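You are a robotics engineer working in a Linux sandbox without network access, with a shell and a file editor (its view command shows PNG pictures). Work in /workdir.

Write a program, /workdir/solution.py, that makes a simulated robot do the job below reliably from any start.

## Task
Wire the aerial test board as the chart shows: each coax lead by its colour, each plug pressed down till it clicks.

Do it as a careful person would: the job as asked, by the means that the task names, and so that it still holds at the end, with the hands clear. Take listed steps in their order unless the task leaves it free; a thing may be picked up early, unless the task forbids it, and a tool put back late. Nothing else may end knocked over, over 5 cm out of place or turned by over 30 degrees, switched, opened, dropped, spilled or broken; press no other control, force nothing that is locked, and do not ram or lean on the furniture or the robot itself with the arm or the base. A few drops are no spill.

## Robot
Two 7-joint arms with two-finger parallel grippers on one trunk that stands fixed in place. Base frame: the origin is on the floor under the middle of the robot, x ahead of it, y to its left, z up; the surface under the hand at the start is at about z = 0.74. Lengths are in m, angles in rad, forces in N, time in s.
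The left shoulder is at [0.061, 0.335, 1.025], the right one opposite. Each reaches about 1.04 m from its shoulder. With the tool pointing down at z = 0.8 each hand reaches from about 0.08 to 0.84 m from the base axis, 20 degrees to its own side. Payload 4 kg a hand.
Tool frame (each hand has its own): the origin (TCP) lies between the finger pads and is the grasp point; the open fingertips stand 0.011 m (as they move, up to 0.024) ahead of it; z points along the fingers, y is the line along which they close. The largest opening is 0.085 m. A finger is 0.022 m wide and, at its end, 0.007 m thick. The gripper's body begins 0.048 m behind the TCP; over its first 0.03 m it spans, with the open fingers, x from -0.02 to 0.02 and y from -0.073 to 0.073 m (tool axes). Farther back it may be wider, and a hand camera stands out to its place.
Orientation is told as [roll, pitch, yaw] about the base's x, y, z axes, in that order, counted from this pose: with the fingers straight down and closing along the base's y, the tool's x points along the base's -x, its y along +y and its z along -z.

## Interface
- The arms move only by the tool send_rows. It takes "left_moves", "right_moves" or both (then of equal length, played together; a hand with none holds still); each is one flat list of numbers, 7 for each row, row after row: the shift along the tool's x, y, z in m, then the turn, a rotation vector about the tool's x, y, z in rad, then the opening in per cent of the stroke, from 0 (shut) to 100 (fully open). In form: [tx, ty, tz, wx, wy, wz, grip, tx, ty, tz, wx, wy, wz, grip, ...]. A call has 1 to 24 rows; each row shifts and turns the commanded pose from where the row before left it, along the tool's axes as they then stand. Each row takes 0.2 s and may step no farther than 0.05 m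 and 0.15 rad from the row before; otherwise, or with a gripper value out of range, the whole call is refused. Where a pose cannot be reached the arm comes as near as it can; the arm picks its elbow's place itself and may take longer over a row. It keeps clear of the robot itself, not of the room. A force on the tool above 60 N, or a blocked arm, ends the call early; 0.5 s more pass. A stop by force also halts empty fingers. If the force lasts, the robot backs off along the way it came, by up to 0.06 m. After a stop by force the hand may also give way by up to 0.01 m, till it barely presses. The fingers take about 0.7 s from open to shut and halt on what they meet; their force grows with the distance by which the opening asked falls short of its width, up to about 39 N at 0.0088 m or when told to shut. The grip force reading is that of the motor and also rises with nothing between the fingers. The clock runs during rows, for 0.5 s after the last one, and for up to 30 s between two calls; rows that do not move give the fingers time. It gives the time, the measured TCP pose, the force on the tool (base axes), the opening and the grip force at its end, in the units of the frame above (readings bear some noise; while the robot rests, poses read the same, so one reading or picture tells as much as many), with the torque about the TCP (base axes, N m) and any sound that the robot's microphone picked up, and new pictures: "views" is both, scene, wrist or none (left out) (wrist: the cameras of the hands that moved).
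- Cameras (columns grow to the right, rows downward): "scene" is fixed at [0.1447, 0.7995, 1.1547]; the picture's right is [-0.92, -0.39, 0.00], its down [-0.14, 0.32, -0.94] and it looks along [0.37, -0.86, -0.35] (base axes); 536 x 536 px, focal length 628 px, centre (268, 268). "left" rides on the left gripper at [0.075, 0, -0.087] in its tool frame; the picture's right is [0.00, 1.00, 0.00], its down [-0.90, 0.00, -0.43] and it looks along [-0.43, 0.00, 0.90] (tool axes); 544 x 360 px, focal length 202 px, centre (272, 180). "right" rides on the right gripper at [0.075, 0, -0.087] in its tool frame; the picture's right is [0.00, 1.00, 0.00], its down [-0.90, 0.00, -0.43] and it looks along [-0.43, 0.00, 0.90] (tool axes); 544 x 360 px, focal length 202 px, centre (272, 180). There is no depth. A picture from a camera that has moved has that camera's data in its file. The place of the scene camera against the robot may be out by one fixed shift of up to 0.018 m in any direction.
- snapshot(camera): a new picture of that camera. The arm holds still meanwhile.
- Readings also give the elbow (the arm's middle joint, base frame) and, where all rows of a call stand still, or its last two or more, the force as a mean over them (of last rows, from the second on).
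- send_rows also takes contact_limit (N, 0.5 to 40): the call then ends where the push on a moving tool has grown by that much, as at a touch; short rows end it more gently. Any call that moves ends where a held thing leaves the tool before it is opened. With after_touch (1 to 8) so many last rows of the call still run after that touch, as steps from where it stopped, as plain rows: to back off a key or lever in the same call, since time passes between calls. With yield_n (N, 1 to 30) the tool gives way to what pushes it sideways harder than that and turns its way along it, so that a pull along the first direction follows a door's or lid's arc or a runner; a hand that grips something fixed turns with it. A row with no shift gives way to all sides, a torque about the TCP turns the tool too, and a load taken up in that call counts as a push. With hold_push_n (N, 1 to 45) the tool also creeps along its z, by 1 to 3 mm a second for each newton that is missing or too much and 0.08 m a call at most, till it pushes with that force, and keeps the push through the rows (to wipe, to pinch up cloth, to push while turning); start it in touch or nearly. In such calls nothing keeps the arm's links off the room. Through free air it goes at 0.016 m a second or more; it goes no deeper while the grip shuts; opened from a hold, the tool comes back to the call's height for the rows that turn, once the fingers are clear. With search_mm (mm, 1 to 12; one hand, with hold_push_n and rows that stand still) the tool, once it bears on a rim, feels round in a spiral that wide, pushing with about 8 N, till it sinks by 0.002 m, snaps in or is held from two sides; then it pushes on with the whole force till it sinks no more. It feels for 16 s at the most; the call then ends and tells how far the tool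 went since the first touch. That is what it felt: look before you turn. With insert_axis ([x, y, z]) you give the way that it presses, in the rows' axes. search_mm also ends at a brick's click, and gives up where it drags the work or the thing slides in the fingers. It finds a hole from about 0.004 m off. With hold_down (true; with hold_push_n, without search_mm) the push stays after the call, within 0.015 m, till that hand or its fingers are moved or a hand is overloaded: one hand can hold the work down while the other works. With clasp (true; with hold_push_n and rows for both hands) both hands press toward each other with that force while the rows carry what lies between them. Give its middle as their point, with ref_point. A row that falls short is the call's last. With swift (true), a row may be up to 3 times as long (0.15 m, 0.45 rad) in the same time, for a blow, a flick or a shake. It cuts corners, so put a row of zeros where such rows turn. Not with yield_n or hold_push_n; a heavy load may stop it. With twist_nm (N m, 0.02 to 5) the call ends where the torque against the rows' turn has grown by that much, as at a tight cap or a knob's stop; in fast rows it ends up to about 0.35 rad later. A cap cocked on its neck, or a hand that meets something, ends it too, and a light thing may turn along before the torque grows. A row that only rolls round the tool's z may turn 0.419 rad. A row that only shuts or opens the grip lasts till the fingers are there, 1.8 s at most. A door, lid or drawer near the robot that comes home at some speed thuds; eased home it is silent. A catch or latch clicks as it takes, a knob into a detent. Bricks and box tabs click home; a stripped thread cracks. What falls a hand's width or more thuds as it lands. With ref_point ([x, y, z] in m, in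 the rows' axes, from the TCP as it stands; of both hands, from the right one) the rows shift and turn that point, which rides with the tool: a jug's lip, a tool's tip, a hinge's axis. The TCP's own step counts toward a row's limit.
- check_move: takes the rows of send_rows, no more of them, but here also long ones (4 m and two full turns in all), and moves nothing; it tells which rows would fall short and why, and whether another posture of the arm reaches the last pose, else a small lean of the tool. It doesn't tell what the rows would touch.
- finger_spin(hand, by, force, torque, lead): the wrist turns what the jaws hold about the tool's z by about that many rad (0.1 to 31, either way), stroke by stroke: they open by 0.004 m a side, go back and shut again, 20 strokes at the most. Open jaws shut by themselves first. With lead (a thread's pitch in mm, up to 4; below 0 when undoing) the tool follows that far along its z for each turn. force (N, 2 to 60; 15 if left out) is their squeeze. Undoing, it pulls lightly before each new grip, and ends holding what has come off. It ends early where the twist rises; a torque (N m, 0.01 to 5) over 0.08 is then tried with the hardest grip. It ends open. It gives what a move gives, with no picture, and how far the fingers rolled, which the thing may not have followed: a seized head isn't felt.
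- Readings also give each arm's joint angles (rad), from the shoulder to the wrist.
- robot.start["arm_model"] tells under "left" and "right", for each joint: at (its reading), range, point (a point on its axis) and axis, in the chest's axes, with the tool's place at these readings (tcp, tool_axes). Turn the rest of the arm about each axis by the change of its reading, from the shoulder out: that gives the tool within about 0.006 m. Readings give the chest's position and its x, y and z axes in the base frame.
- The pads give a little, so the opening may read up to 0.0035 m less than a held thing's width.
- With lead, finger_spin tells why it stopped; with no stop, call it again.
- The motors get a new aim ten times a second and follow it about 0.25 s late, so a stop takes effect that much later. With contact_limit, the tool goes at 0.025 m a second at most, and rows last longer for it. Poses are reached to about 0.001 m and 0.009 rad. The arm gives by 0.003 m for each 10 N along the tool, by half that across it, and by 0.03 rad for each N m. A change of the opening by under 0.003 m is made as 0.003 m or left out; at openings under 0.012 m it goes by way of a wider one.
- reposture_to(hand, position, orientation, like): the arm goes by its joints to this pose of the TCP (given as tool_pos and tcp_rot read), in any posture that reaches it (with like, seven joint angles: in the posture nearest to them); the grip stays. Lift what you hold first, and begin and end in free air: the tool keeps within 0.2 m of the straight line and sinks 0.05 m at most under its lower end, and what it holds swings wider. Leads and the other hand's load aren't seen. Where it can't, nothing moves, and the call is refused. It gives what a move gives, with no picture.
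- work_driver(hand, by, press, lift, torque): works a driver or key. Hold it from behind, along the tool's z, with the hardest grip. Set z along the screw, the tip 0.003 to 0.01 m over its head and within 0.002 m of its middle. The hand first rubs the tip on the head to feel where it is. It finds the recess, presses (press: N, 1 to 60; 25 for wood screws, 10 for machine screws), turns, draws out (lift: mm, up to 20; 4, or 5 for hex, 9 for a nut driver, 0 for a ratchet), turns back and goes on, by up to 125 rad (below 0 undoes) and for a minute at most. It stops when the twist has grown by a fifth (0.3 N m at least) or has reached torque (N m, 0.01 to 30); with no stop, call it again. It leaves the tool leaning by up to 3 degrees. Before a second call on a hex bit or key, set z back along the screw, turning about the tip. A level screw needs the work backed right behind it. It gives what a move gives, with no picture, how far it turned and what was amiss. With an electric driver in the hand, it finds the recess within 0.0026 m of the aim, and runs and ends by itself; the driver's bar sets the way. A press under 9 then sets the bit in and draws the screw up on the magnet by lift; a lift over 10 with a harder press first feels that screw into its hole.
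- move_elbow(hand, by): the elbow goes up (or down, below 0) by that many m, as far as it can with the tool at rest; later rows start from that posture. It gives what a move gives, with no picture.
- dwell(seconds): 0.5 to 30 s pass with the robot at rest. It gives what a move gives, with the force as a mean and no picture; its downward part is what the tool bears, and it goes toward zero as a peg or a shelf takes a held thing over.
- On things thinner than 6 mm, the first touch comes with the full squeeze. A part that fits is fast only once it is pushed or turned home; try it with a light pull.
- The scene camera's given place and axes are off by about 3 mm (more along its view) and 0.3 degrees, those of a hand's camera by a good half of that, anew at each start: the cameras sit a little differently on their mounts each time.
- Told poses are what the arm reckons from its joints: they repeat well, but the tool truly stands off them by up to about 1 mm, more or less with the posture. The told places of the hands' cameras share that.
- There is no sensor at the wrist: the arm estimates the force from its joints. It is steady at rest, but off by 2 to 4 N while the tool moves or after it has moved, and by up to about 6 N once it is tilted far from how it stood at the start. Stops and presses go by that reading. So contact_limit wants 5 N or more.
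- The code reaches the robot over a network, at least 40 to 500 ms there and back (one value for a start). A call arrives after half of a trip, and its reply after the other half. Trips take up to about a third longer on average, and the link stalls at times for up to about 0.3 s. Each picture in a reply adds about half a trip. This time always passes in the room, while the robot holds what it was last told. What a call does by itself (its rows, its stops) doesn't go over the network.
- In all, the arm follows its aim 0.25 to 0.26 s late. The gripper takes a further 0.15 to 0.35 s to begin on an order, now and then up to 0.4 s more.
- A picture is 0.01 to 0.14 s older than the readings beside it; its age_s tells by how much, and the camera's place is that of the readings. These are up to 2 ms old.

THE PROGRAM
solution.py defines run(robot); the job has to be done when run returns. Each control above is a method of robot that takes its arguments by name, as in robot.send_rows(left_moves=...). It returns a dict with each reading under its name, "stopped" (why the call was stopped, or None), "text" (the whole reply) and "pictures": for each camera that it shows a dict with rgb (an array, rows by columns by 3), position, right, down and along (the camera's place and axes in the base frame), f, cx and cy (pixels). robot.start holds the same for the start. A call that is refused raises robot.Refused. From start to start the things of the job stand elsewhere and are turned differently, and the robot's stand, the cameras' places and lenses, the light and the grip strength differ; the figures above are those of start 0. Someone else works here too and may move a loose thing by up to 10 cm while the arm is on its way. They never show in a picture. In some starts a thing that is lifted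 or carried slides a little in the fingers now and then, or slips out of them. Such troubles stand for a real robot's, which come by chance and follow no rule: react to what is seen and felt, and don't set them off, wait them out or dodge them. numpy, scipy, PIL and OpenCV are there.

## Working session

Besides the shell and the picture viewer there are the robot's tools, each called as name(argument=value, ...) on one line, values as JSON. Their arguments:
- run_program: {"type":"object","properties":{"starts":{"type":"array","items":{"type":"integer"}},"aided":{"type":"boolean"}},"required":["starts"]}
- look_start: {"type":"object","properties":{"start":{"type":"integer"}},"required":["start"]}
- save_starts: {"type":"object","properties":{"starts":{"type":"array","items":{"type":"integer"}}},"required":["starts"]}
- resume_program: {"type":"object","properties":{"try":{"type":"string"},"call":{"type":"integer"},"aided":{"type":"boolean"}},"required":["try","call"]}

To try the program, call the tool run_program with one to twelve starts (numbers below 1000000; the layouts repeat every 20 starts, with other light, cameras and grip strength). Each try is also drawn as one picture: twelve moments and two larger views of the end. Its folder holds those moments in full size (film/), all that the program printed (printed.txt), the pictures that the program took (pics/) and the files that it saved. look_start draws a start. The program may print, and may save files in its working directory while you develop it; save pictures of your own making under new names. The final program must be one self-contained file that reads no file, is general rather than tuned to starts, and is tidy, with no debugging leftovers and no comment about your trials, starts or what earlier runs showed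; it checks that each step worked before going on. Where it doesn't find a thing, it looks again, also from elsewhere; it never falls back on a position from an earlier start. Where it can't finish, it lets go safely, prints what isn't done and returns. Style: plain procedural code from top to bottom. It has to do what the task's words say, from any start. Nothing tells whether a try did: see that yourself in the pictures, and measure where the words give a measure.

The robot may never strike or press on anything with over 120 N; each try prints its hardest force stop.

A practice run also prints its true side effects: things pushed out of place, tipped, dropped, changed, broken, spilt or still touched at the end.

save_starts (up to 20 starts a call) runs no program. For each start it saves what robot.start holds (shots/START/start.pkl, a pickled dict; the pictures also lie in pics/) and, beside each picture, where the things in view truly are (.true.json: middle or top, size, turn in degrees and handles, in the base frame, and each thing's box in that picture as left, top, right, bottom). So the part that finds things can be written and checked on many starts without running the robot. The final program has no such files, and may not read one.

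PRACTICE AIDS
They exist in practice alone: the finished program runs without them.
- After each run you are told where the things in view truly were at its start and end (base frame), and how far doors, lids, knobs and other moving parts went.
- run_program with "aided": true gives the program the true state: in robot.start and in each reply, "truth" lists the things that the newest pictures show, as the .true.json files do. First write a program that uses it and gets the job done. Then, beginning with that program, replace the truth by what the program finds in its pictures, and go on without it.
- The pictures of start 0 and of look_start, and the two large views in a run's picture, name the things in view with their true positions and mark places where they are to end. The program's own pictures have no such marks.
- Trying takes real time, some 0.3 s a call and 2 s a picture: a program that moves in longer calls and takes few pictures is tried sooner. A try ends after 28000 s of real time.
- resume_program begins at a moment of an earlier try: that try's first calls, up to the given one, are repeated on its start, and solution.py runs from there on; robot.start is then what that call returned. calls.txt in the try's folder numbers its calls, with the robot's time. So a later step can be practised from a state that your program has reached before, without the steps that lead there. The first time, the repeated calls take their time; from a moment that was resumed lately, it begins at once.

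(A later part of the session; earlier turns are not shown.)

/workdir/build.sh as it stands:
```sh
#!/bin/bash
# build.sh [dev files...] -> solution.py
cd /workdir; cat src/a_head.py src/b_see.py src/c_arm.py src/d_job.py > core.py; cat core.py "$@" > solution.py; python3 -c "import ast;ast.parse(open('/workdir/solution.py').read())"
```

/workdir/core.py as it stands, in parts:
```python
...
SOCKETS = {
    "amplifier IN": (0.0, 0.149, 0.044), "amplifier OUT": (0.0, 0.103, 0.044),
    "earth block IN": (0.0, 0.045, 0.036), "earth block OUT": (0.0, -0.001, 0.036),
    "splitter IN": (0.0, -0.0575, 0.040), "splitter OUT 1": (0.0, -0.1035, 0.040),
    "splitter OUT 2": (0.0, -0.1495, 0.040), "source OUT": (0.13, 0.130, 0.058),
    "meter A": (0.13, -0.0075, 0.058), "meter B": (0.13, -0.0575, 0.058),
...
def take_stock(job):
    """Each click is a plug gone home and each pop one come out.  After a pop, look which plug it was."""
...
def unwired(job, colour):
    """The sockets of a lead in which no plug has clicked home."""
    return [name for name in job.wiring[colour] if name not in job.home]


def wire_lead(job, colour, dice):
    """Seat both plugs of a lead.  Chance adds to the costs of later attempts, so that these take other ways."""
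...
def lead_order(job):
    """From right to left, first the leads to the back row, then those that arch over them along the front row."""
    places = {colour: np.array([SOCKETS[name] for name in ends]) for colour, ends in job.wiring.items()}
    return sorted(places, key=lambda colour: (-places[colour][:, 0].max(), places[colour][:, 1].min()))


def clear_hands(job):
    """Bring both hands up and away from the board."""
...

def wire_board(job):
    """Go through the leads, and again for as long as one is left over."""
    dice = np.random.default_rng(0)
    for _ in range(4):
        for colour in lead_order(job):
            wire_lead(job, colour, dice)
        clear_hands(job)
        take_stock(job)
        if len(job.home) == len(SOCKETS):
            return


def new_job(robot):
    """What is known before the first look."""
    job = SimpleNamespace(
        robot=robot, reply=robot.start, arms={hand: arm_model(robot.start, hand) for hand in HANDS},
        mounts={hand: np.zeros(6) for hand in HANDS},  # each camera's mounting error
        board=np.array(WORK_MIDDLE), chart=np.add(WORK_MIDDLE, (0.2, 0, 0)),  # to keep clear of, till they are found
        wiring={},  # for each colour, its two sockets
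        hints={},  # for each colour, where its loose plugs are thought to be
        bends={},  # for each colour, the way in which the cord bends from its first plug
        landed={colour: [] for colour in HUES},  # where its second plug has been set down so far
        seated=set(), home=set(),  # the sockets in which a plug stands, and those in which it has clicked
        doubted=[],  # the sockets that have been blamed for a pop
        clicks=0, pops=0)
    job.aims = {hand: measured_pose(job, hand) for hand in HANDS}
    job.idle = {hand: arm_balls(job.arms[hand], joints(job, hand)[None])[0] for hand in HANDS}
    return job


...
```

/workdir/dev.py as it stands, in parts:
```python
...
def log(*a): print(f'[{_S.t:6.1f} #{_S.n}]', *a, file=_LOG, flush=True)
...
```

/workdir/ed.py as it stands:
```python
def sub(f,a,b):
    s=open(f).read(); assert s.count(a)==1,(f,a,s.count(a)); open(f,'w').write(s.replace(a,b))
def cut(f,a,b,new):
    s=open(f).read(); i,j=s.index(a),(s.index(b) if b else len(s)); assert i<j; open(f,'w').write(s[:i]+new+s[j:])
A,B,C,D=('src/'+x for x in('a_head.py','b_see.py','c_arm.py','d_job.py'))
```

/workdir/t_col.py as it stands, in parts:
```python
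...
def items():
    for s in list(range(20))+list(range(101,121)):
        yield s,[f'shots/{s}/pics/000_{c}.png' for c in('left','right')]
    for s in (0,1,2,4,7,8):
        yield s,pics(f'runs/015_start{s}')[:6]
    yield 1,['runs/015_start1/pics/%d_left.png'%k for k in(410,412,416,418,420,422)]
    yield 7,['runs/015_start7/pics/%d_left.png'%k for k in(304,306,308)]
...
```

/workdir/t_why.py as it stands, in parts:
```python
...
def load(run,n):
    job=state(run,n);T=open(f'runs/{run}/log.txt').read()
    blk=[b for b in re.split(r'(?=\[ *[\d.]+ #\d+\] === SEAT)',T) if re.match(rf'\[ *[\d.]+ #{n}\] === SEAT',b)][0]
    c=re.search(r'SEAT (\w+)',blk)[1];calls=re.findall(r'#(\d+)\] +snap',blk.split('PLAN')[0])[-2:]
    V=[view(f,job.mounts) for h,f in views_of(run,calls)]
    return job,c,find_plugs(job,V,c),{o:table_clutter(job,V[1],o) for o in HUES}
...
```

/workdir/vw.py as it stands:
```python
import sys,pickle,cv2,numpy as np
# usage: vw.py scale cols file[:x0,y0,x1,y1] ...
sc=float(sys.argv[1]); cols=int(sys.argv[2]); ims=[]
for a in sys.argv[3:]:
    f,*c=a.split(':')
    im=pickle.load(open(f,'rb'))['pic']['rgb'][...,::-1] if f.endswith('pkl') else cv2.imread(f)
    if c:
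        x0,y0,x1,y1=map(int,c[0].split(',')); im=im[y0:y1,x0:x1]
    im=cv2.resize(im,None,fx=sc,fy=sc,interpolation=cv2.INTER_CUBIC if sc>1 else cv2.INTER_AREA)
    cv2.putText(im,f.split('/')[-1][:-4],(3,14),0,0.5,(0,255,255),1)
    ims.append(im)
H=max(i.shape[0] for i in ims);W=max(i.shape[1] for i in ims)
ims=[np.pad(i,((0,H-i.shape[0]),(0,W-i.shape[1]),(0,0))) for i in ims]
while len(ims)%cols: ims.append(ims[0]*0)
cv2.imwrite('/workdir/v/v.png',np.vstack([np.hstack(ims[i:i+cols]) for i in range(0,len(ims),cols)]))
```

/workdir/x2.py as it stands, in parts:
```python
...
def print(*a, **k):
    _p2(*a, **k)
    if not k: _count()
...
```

View /workdir/v/v.png

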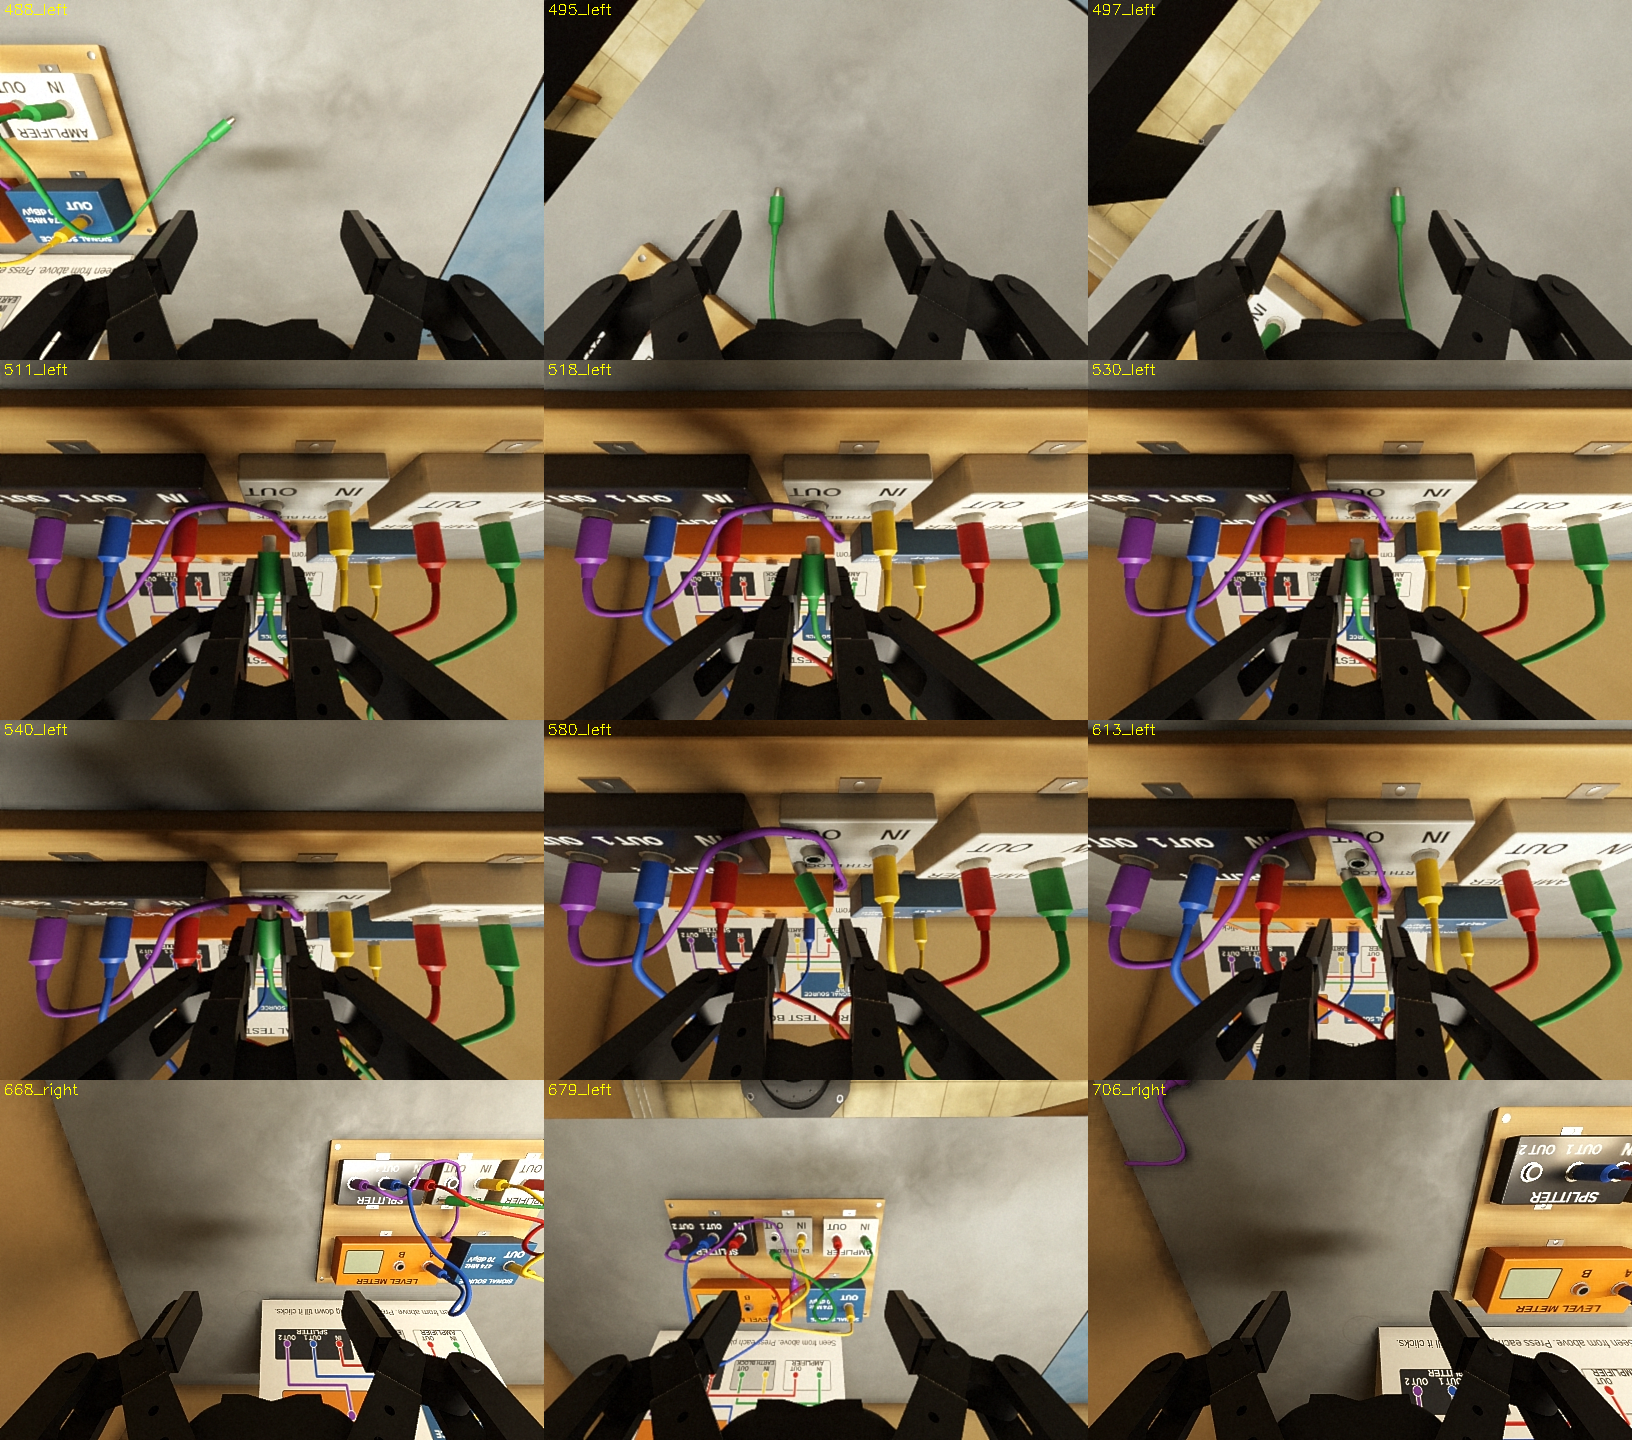

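```bash
cd /workdir && python3 - <<'E'
import json,glob,re,numpy as np
R='runs/043_start205'
calls={int(l.split()[0]):l.split() for l in open(R+'/calls.txt')}
P=sorted(glob.glob(R+'/pics/*.json'),key=lambda p:int(p.split('/')[-1].split('_')[0]))[3:]
sn=[n for n,c in calls.items() if c[-1]=='snapshot']
for n,p in zip(sn,P):
    j=json.load(open(p))
    if 55<n<300: print(n,calls[n][1],p.split('/')[-1][:-5],np.round(j['position'],2),np.round(j['along'],1))
E
```

```text
58 114.2 075_right [ 0.41 -0.21  1.1 ] [ 0.4 -0.  -0.9]
61 117.3 078_right [ 0.41 -0.35  1.  ] [ 0.4 -0.  -0.9]
66 129.2 085_right [ 0.41 -0.39  0.96] [ 0.1  0.2 -1. ]
68 131.0 087_right [ 0.48 -0.42  0.96] [ 0.1  0.2 -1. ]
79 148.2 100_right [ 0.67 -0.16  0.86] [-0.5  0.8 -0.3]
92 185.4 116_right [ 0.34 -0.24  1.  ] [ 0.4 -0.  -0.9]
94 187.6 118_right [ 0.34 -0.38  1.  ] [ 0.4 -0.  -0.9]
105 214.9 132_right [ 0.36 -0.24  0.96] [-0.3 -0.2 -0.9]
107 216.8 134_right [ 0.4  -0.31  0.96] [-0.3 -0.2 -0.9]
121 244.1 150_right [ 0.36 -0.02  0.84] [ 0.8 -0.5 -0.3]
132 266.6 163_right [ 0.4  -0.16  1.1 ] [ 0.4 -0.  -0.9]
135 270.4 166_right [ 0.4 -0.3  1. ] [ 0.4 -0.  -0.9]
142 287.5 174_left [ 0.38 -0.25  0.96] [ 0.1  0.1 -1. ]
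144 289.4 176_left [ 0.45 -0.3   0.96] [ 0.1  0.1 -1. ]
158 318.1 192_right [ 0.41 -0.16  1.1 ] [ 0.4 -0.  -0.9]
161 321.6 195_right [ 0.41 -0.3   1.  ] [ 0.4  0.  -0.9]
169 345.4 204_left [ 0.38 -0.23  0.96] [ 0.1  0.1 -1. ]
171 347.2 206_left [ 0.45 -0.28  0.96] [ 0.1  0.1 -1. ]
185 376.8 222_right [ 0.41 -0.14  1.1 ] [ 0.4 -0.  -0.9]
188 380.4 225_right [ 0.41 -0.28  1.  ] [ 0.4 -0.  -0.9]
204 417.8 243_left [0.47 0.04 0.84] [-0.  -0.9 -0.3]
214 437.2 254_left [0.34 0.17 0.93] [ 0.7 -0.4 -0.5]
219 449.2 259_right [ 0.34 -0.15  1.03] [ 0.7  0.4 -0.5]
224 459.9 264_left [0.44 0.01 1.1 ] [ 0.4  0.  -0.9]
228 470.6 269_right [ 0.39 -0.15  1.1 ] [ 0.4 -0.  -0.9]
230 472.8 271_right [ 0.39 -0.29  1.1 ] [ 0.4 -0.  -0.9]
233 478.0 274_right [ 0.38 -0.25  0.96] [ 0.1  0.1 -1. ]
235 479.9 276_right [ 0.44 -0.3   0.96] [ 0.1  0.1 -1. ]
246 499.0 288_right [ 0.67 -0.11  0.83] [-0.5  0.9 -0.1]
261 538.2 304_left [0.34 0.37 1.  ] [ 0.4  0.  -0.9]
263 540.4 306_left [0.34 0.23 1.  ] [ 0.4  0.  -0.9]
266 550.4 310_left [0.37 0.32 0.96] [-0.3 -0.  -0.9]
268 552.2 312_left [0.38 0.24 0.96] [-0.3 -0.  -0.9]
282 574.8 326_left [0.48 0.08 0.86] [ 0.8  0.5 -0.3]
294 614.3 340_left [0.53 0.35 1.  ] [ 0.4  0.  -0.9]
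297 618.0 343_left [0.53 0.21 1.1 ] [ 0.4 -0.  -0.9]
```

```bash
cd /workdir && P=runs/043_start205/pics; python3 vw.py 1 3 $P/163_right.png $P/174_left.png $P/192_right.png $P/204_left.png $P/222_right.png $P/243_left.png $P/254_left.png $P/259_right.png $P/264_left.png
```

```text
(no output)
```

View /workdir/v/v.png

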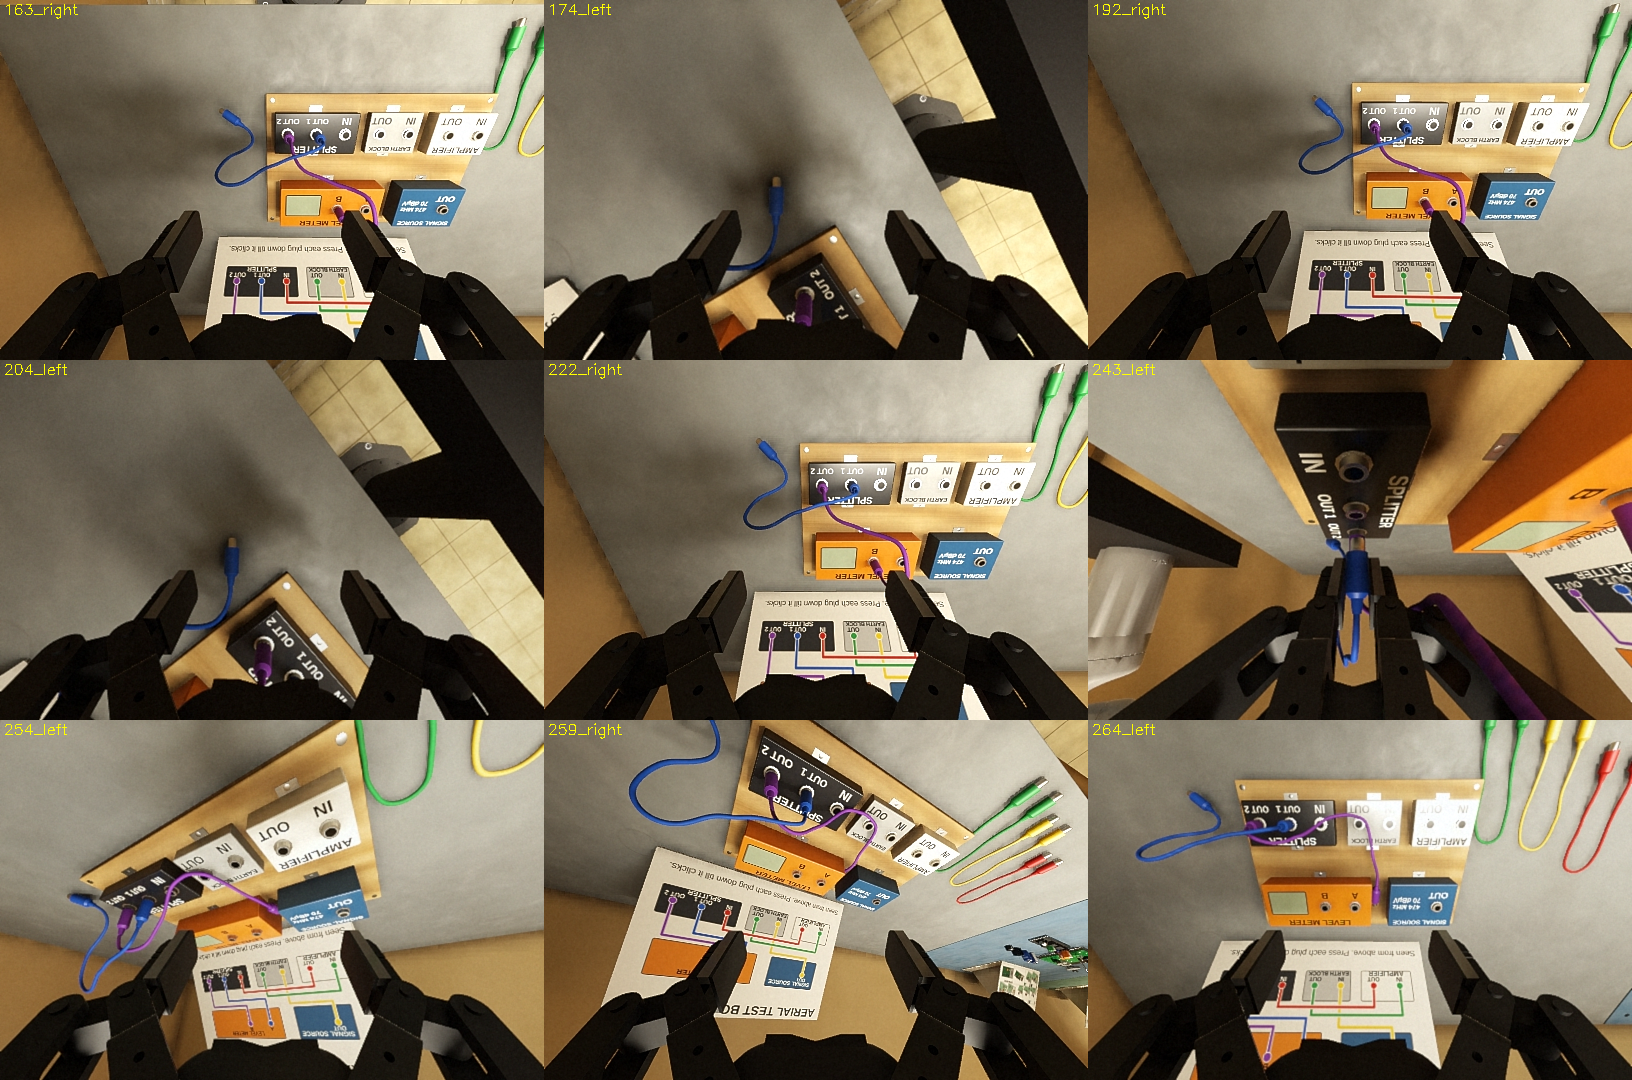

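```bash
cd /workdir && cat > t_grip.py <<'E'
import re,glob,sys
for run in sorted(sum([glob.glob(f'runs/{r}_start*') for r in sys.argv[1:]],[])):
    S=open(run+'/log.txt').read().split('=== SEAT')[1:]
    for i,seg in enumerate(S):
        if not re.search('PRINT.*(not gripped cleanly)',seg) or 'SIGHT' not in seg: continue
        L=[l for l in seg.split('SIGHT')[-1].split('\n') if ' gap 0.0' in l and ' F [' in l]
        p=re.findall(r'PLAN (\w+) (.+?) tilt \S+ cost \S+ lean (\S+) gyaw (\S+) yaw \S+ gap (\S+) land (\S+)',seg)[-1]
        print('==',run[5:],seg.split()[0],p,re.search(r'SIGHT (.*)',seg)[1][:110])
        for l in L[2:4]: print('   ',re.sub(r' +',' ',l[l.index('#'):].split(' Q ')[0])[:100])
E
python3 t_grip.py 031 032 033 037 042
```

```text
== 033_start40 purple ('right', 'meter B', '45', '33', '0.032', 'None') [ 0.4254 -0.3433  0.7546] yaw -146 dip 26 score 0.91 ERR [-0.6 -0.3  0.6] dyaw 22 truedip 26
    #69] send r [0.4288, -0.3405, 0.7774] [ 0. 20. 34.] F [1.2, 0.1, 1.2] gap 0.032 G 0.0 
    #70] send r [0.4288, -0.3405, 0.7776] [ 0. 20. 34.] F [1.5, 0.0, 1.5] gap 0.0032 G 25.5 
== 033_start40 purple ('right', 'meter B', '45', '38', '0.032', 'None') [ 0.398  -0.3548  0.7517] yaw -142 dip 18 score 0.90 ERR [-1.  -0.8 -0.3] dyaw 12 truedip 18
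    #88] send r [0.4038, -0.3499, 0.7738] [ 0. 28. 38.] F [-0.8, -0.9, 3.5] gap 0.032 G 0.1 
    #89] send r [0.4046, -0.3495, 0.7759] [ 0. 28. 38.] F [-0.4, 1.1, 5.9] gap 0.0 G 20.5 
== 033_start40 purple ('right', 'meter B', '45', '117', '0.032', 'None') [ 0.5869 -0.3451  0.752 ] yaw -62 dip 18 score 0.86 ERR [ 0.9 -1.1 -0. ] dyaw 44 truedip 18
    #141] send r [0.5833, -0.339, 0.7735] [ -0. 27. 118.] F [1.1, -1.7, 2.0] gap 0.0324 G 0.1 
    #142] send r [0.5832, -0.339, 0.7735] [ -0. 27. 118.] F [0.9, -1.6, 2.0] gap 0.0 G 19.1 
== 033_start40 purple ('right', 'meter B', '45', '117', '0.032', 'None') [ 0.5741 -0.366   0.7517] yaw -63 dip 18 score 0.91 ERR [ 1.1 -1.  -0.3] dyaw 24 truedip 18
    #161] send r [0.5701, -0.3591, 0.7736] [ -0. 28. 117.] F [1.1, -0.5, 1.5] gap 0.0317 G 0.1 
    #162] send r [0.5703, -0.3591, 0.774] [ -0. 28. 117.] F [1.0, -0.4, 1.7] gap 0.0032 G 26.0 
== 033_start53 green ('left', 'earth block OUT', '38', '-91', '0.023', 'None') [0.4303 0.2519 0.7567] yaw 87 dip 32 score 0.90 ERR [ 0.3 -0.1  0.7] dyaw -81 truedip 33
    #365] send l [0.43, 0.2524, 0.7786] [ -0. 6. -93.] F [0.5, 1.4, 0.3] gap 0.0232 G 0.1 
    #366] send l [0.4303, 0.2529, 0.7792] [ -0. 6. -93.] F [1.5, 0.0, 1.8] gap 0.0 G 15.2 
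== 037_start75 purple ('right', 'meter B', '45', '-75', '0.023', 'None') [ 0.357  -0.2368  0.7599] yaw 128 dip 44 score 0.84 ERR [-0.   1.2 -2.1] dyaw 77 truedip 53
    #683] send r [0.3553, -0.2347, 0.7839] [ 0. 1. -52.] F [-1.9, 1.0, 4.3] gap 0.0236 G 0.3 
    #684] send r [0.3552, -0.2343, 0.7832] [ 0. 2. -52.] F [-1.3, 1.6, -0.4] gap 0.0 G 24.1 
== 037_start93 green ('left', 'earth block OUT', '38', '-87', '0.023', 'None') [0.4181 0.2417 0.7511] yaw 93 dip 16 score 0.88 ERR [ 1.1 -0.3 -7.9] dyaw -101 truedip 40
    #441] send l [0.4174, 0.2361, 0.7724] [ 0. 22. -87.] F [-0.1, 0.3, -0.8] gap 0.0405 G 8.6 
    #442] send l [0.4177, 0.2363, 0.7728] [ 0. 22. -87.] F [0.0, 0.2, -1.2] gap 0.0408 G 8.5 
== 042_start127 yellow ('left', 'earth block IN', '38', '-13', '0.023', 'None') [0.5891 0.2099 0.7516] yaw 167 dip 17 score 0.91 ERR [-0.9  0.9 -0.4] dyaw 26 truedip 18
    #265] send l [0.5942, 0.2085, 0.7729] [ 0. 21. -13.] F [-1.0, 2.2, 0.0] gap 0.0231 G 0.1 
    #266] send l [0.5942, 0.2085, 0.7731] [ 0. 21. -13.] F [-1.0, 2.1, 0.0] gap 0.0075 G 28.0 
== 042_start137 yellow ('right', 'earth block IN', '31', '-141', '0.032', 'None') [0.5786 0.1795 0.7512] yaw 28 dip 16 score 0.79 ERR [-1.4 -1.5 -0.8] dyaw -36 truedip 18
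    #1295] send r [0.5771, 0.1787, 0.7721] [ -0. 15. -152.] F [-1.3, -2.4, -4.9] gap 0.032 G 0.0 
    #1296] send r [0.5778, 0.1795, 0.7775] [ -0. 15. -152.] F [-1.6, -1.4, 0.1] gap 0.0 G 32.0 
```

```bash
cd /workdir && cat > e3.py <<'E'
from ed import *
cut(D,"def wire_board(job):","def new_job(",'''def wire_board(job):
    """Wire the leads in their order.  One that comes out again is the next; one that fails waits for the others."""
    dice, failed = np.random.default_rng(0), dict.fromkeys(job.wiring, 0)
    for _ in range(20):
        if len(job.home) == len(SOCKETS):
            clear_hands(job)
        take_stock(job)
        left = [colour for colour in lead_order(job) if unwired(job, colour)]
        if not left:
            return
        colour = min(left, key=failed.get)
        wire_lead(job, colour, dice)
        failed[colour] += bool(unwired(job, colour))


''')
E
python3 e3.py && ./build.sh dev.py
```

```text
(no output)
```

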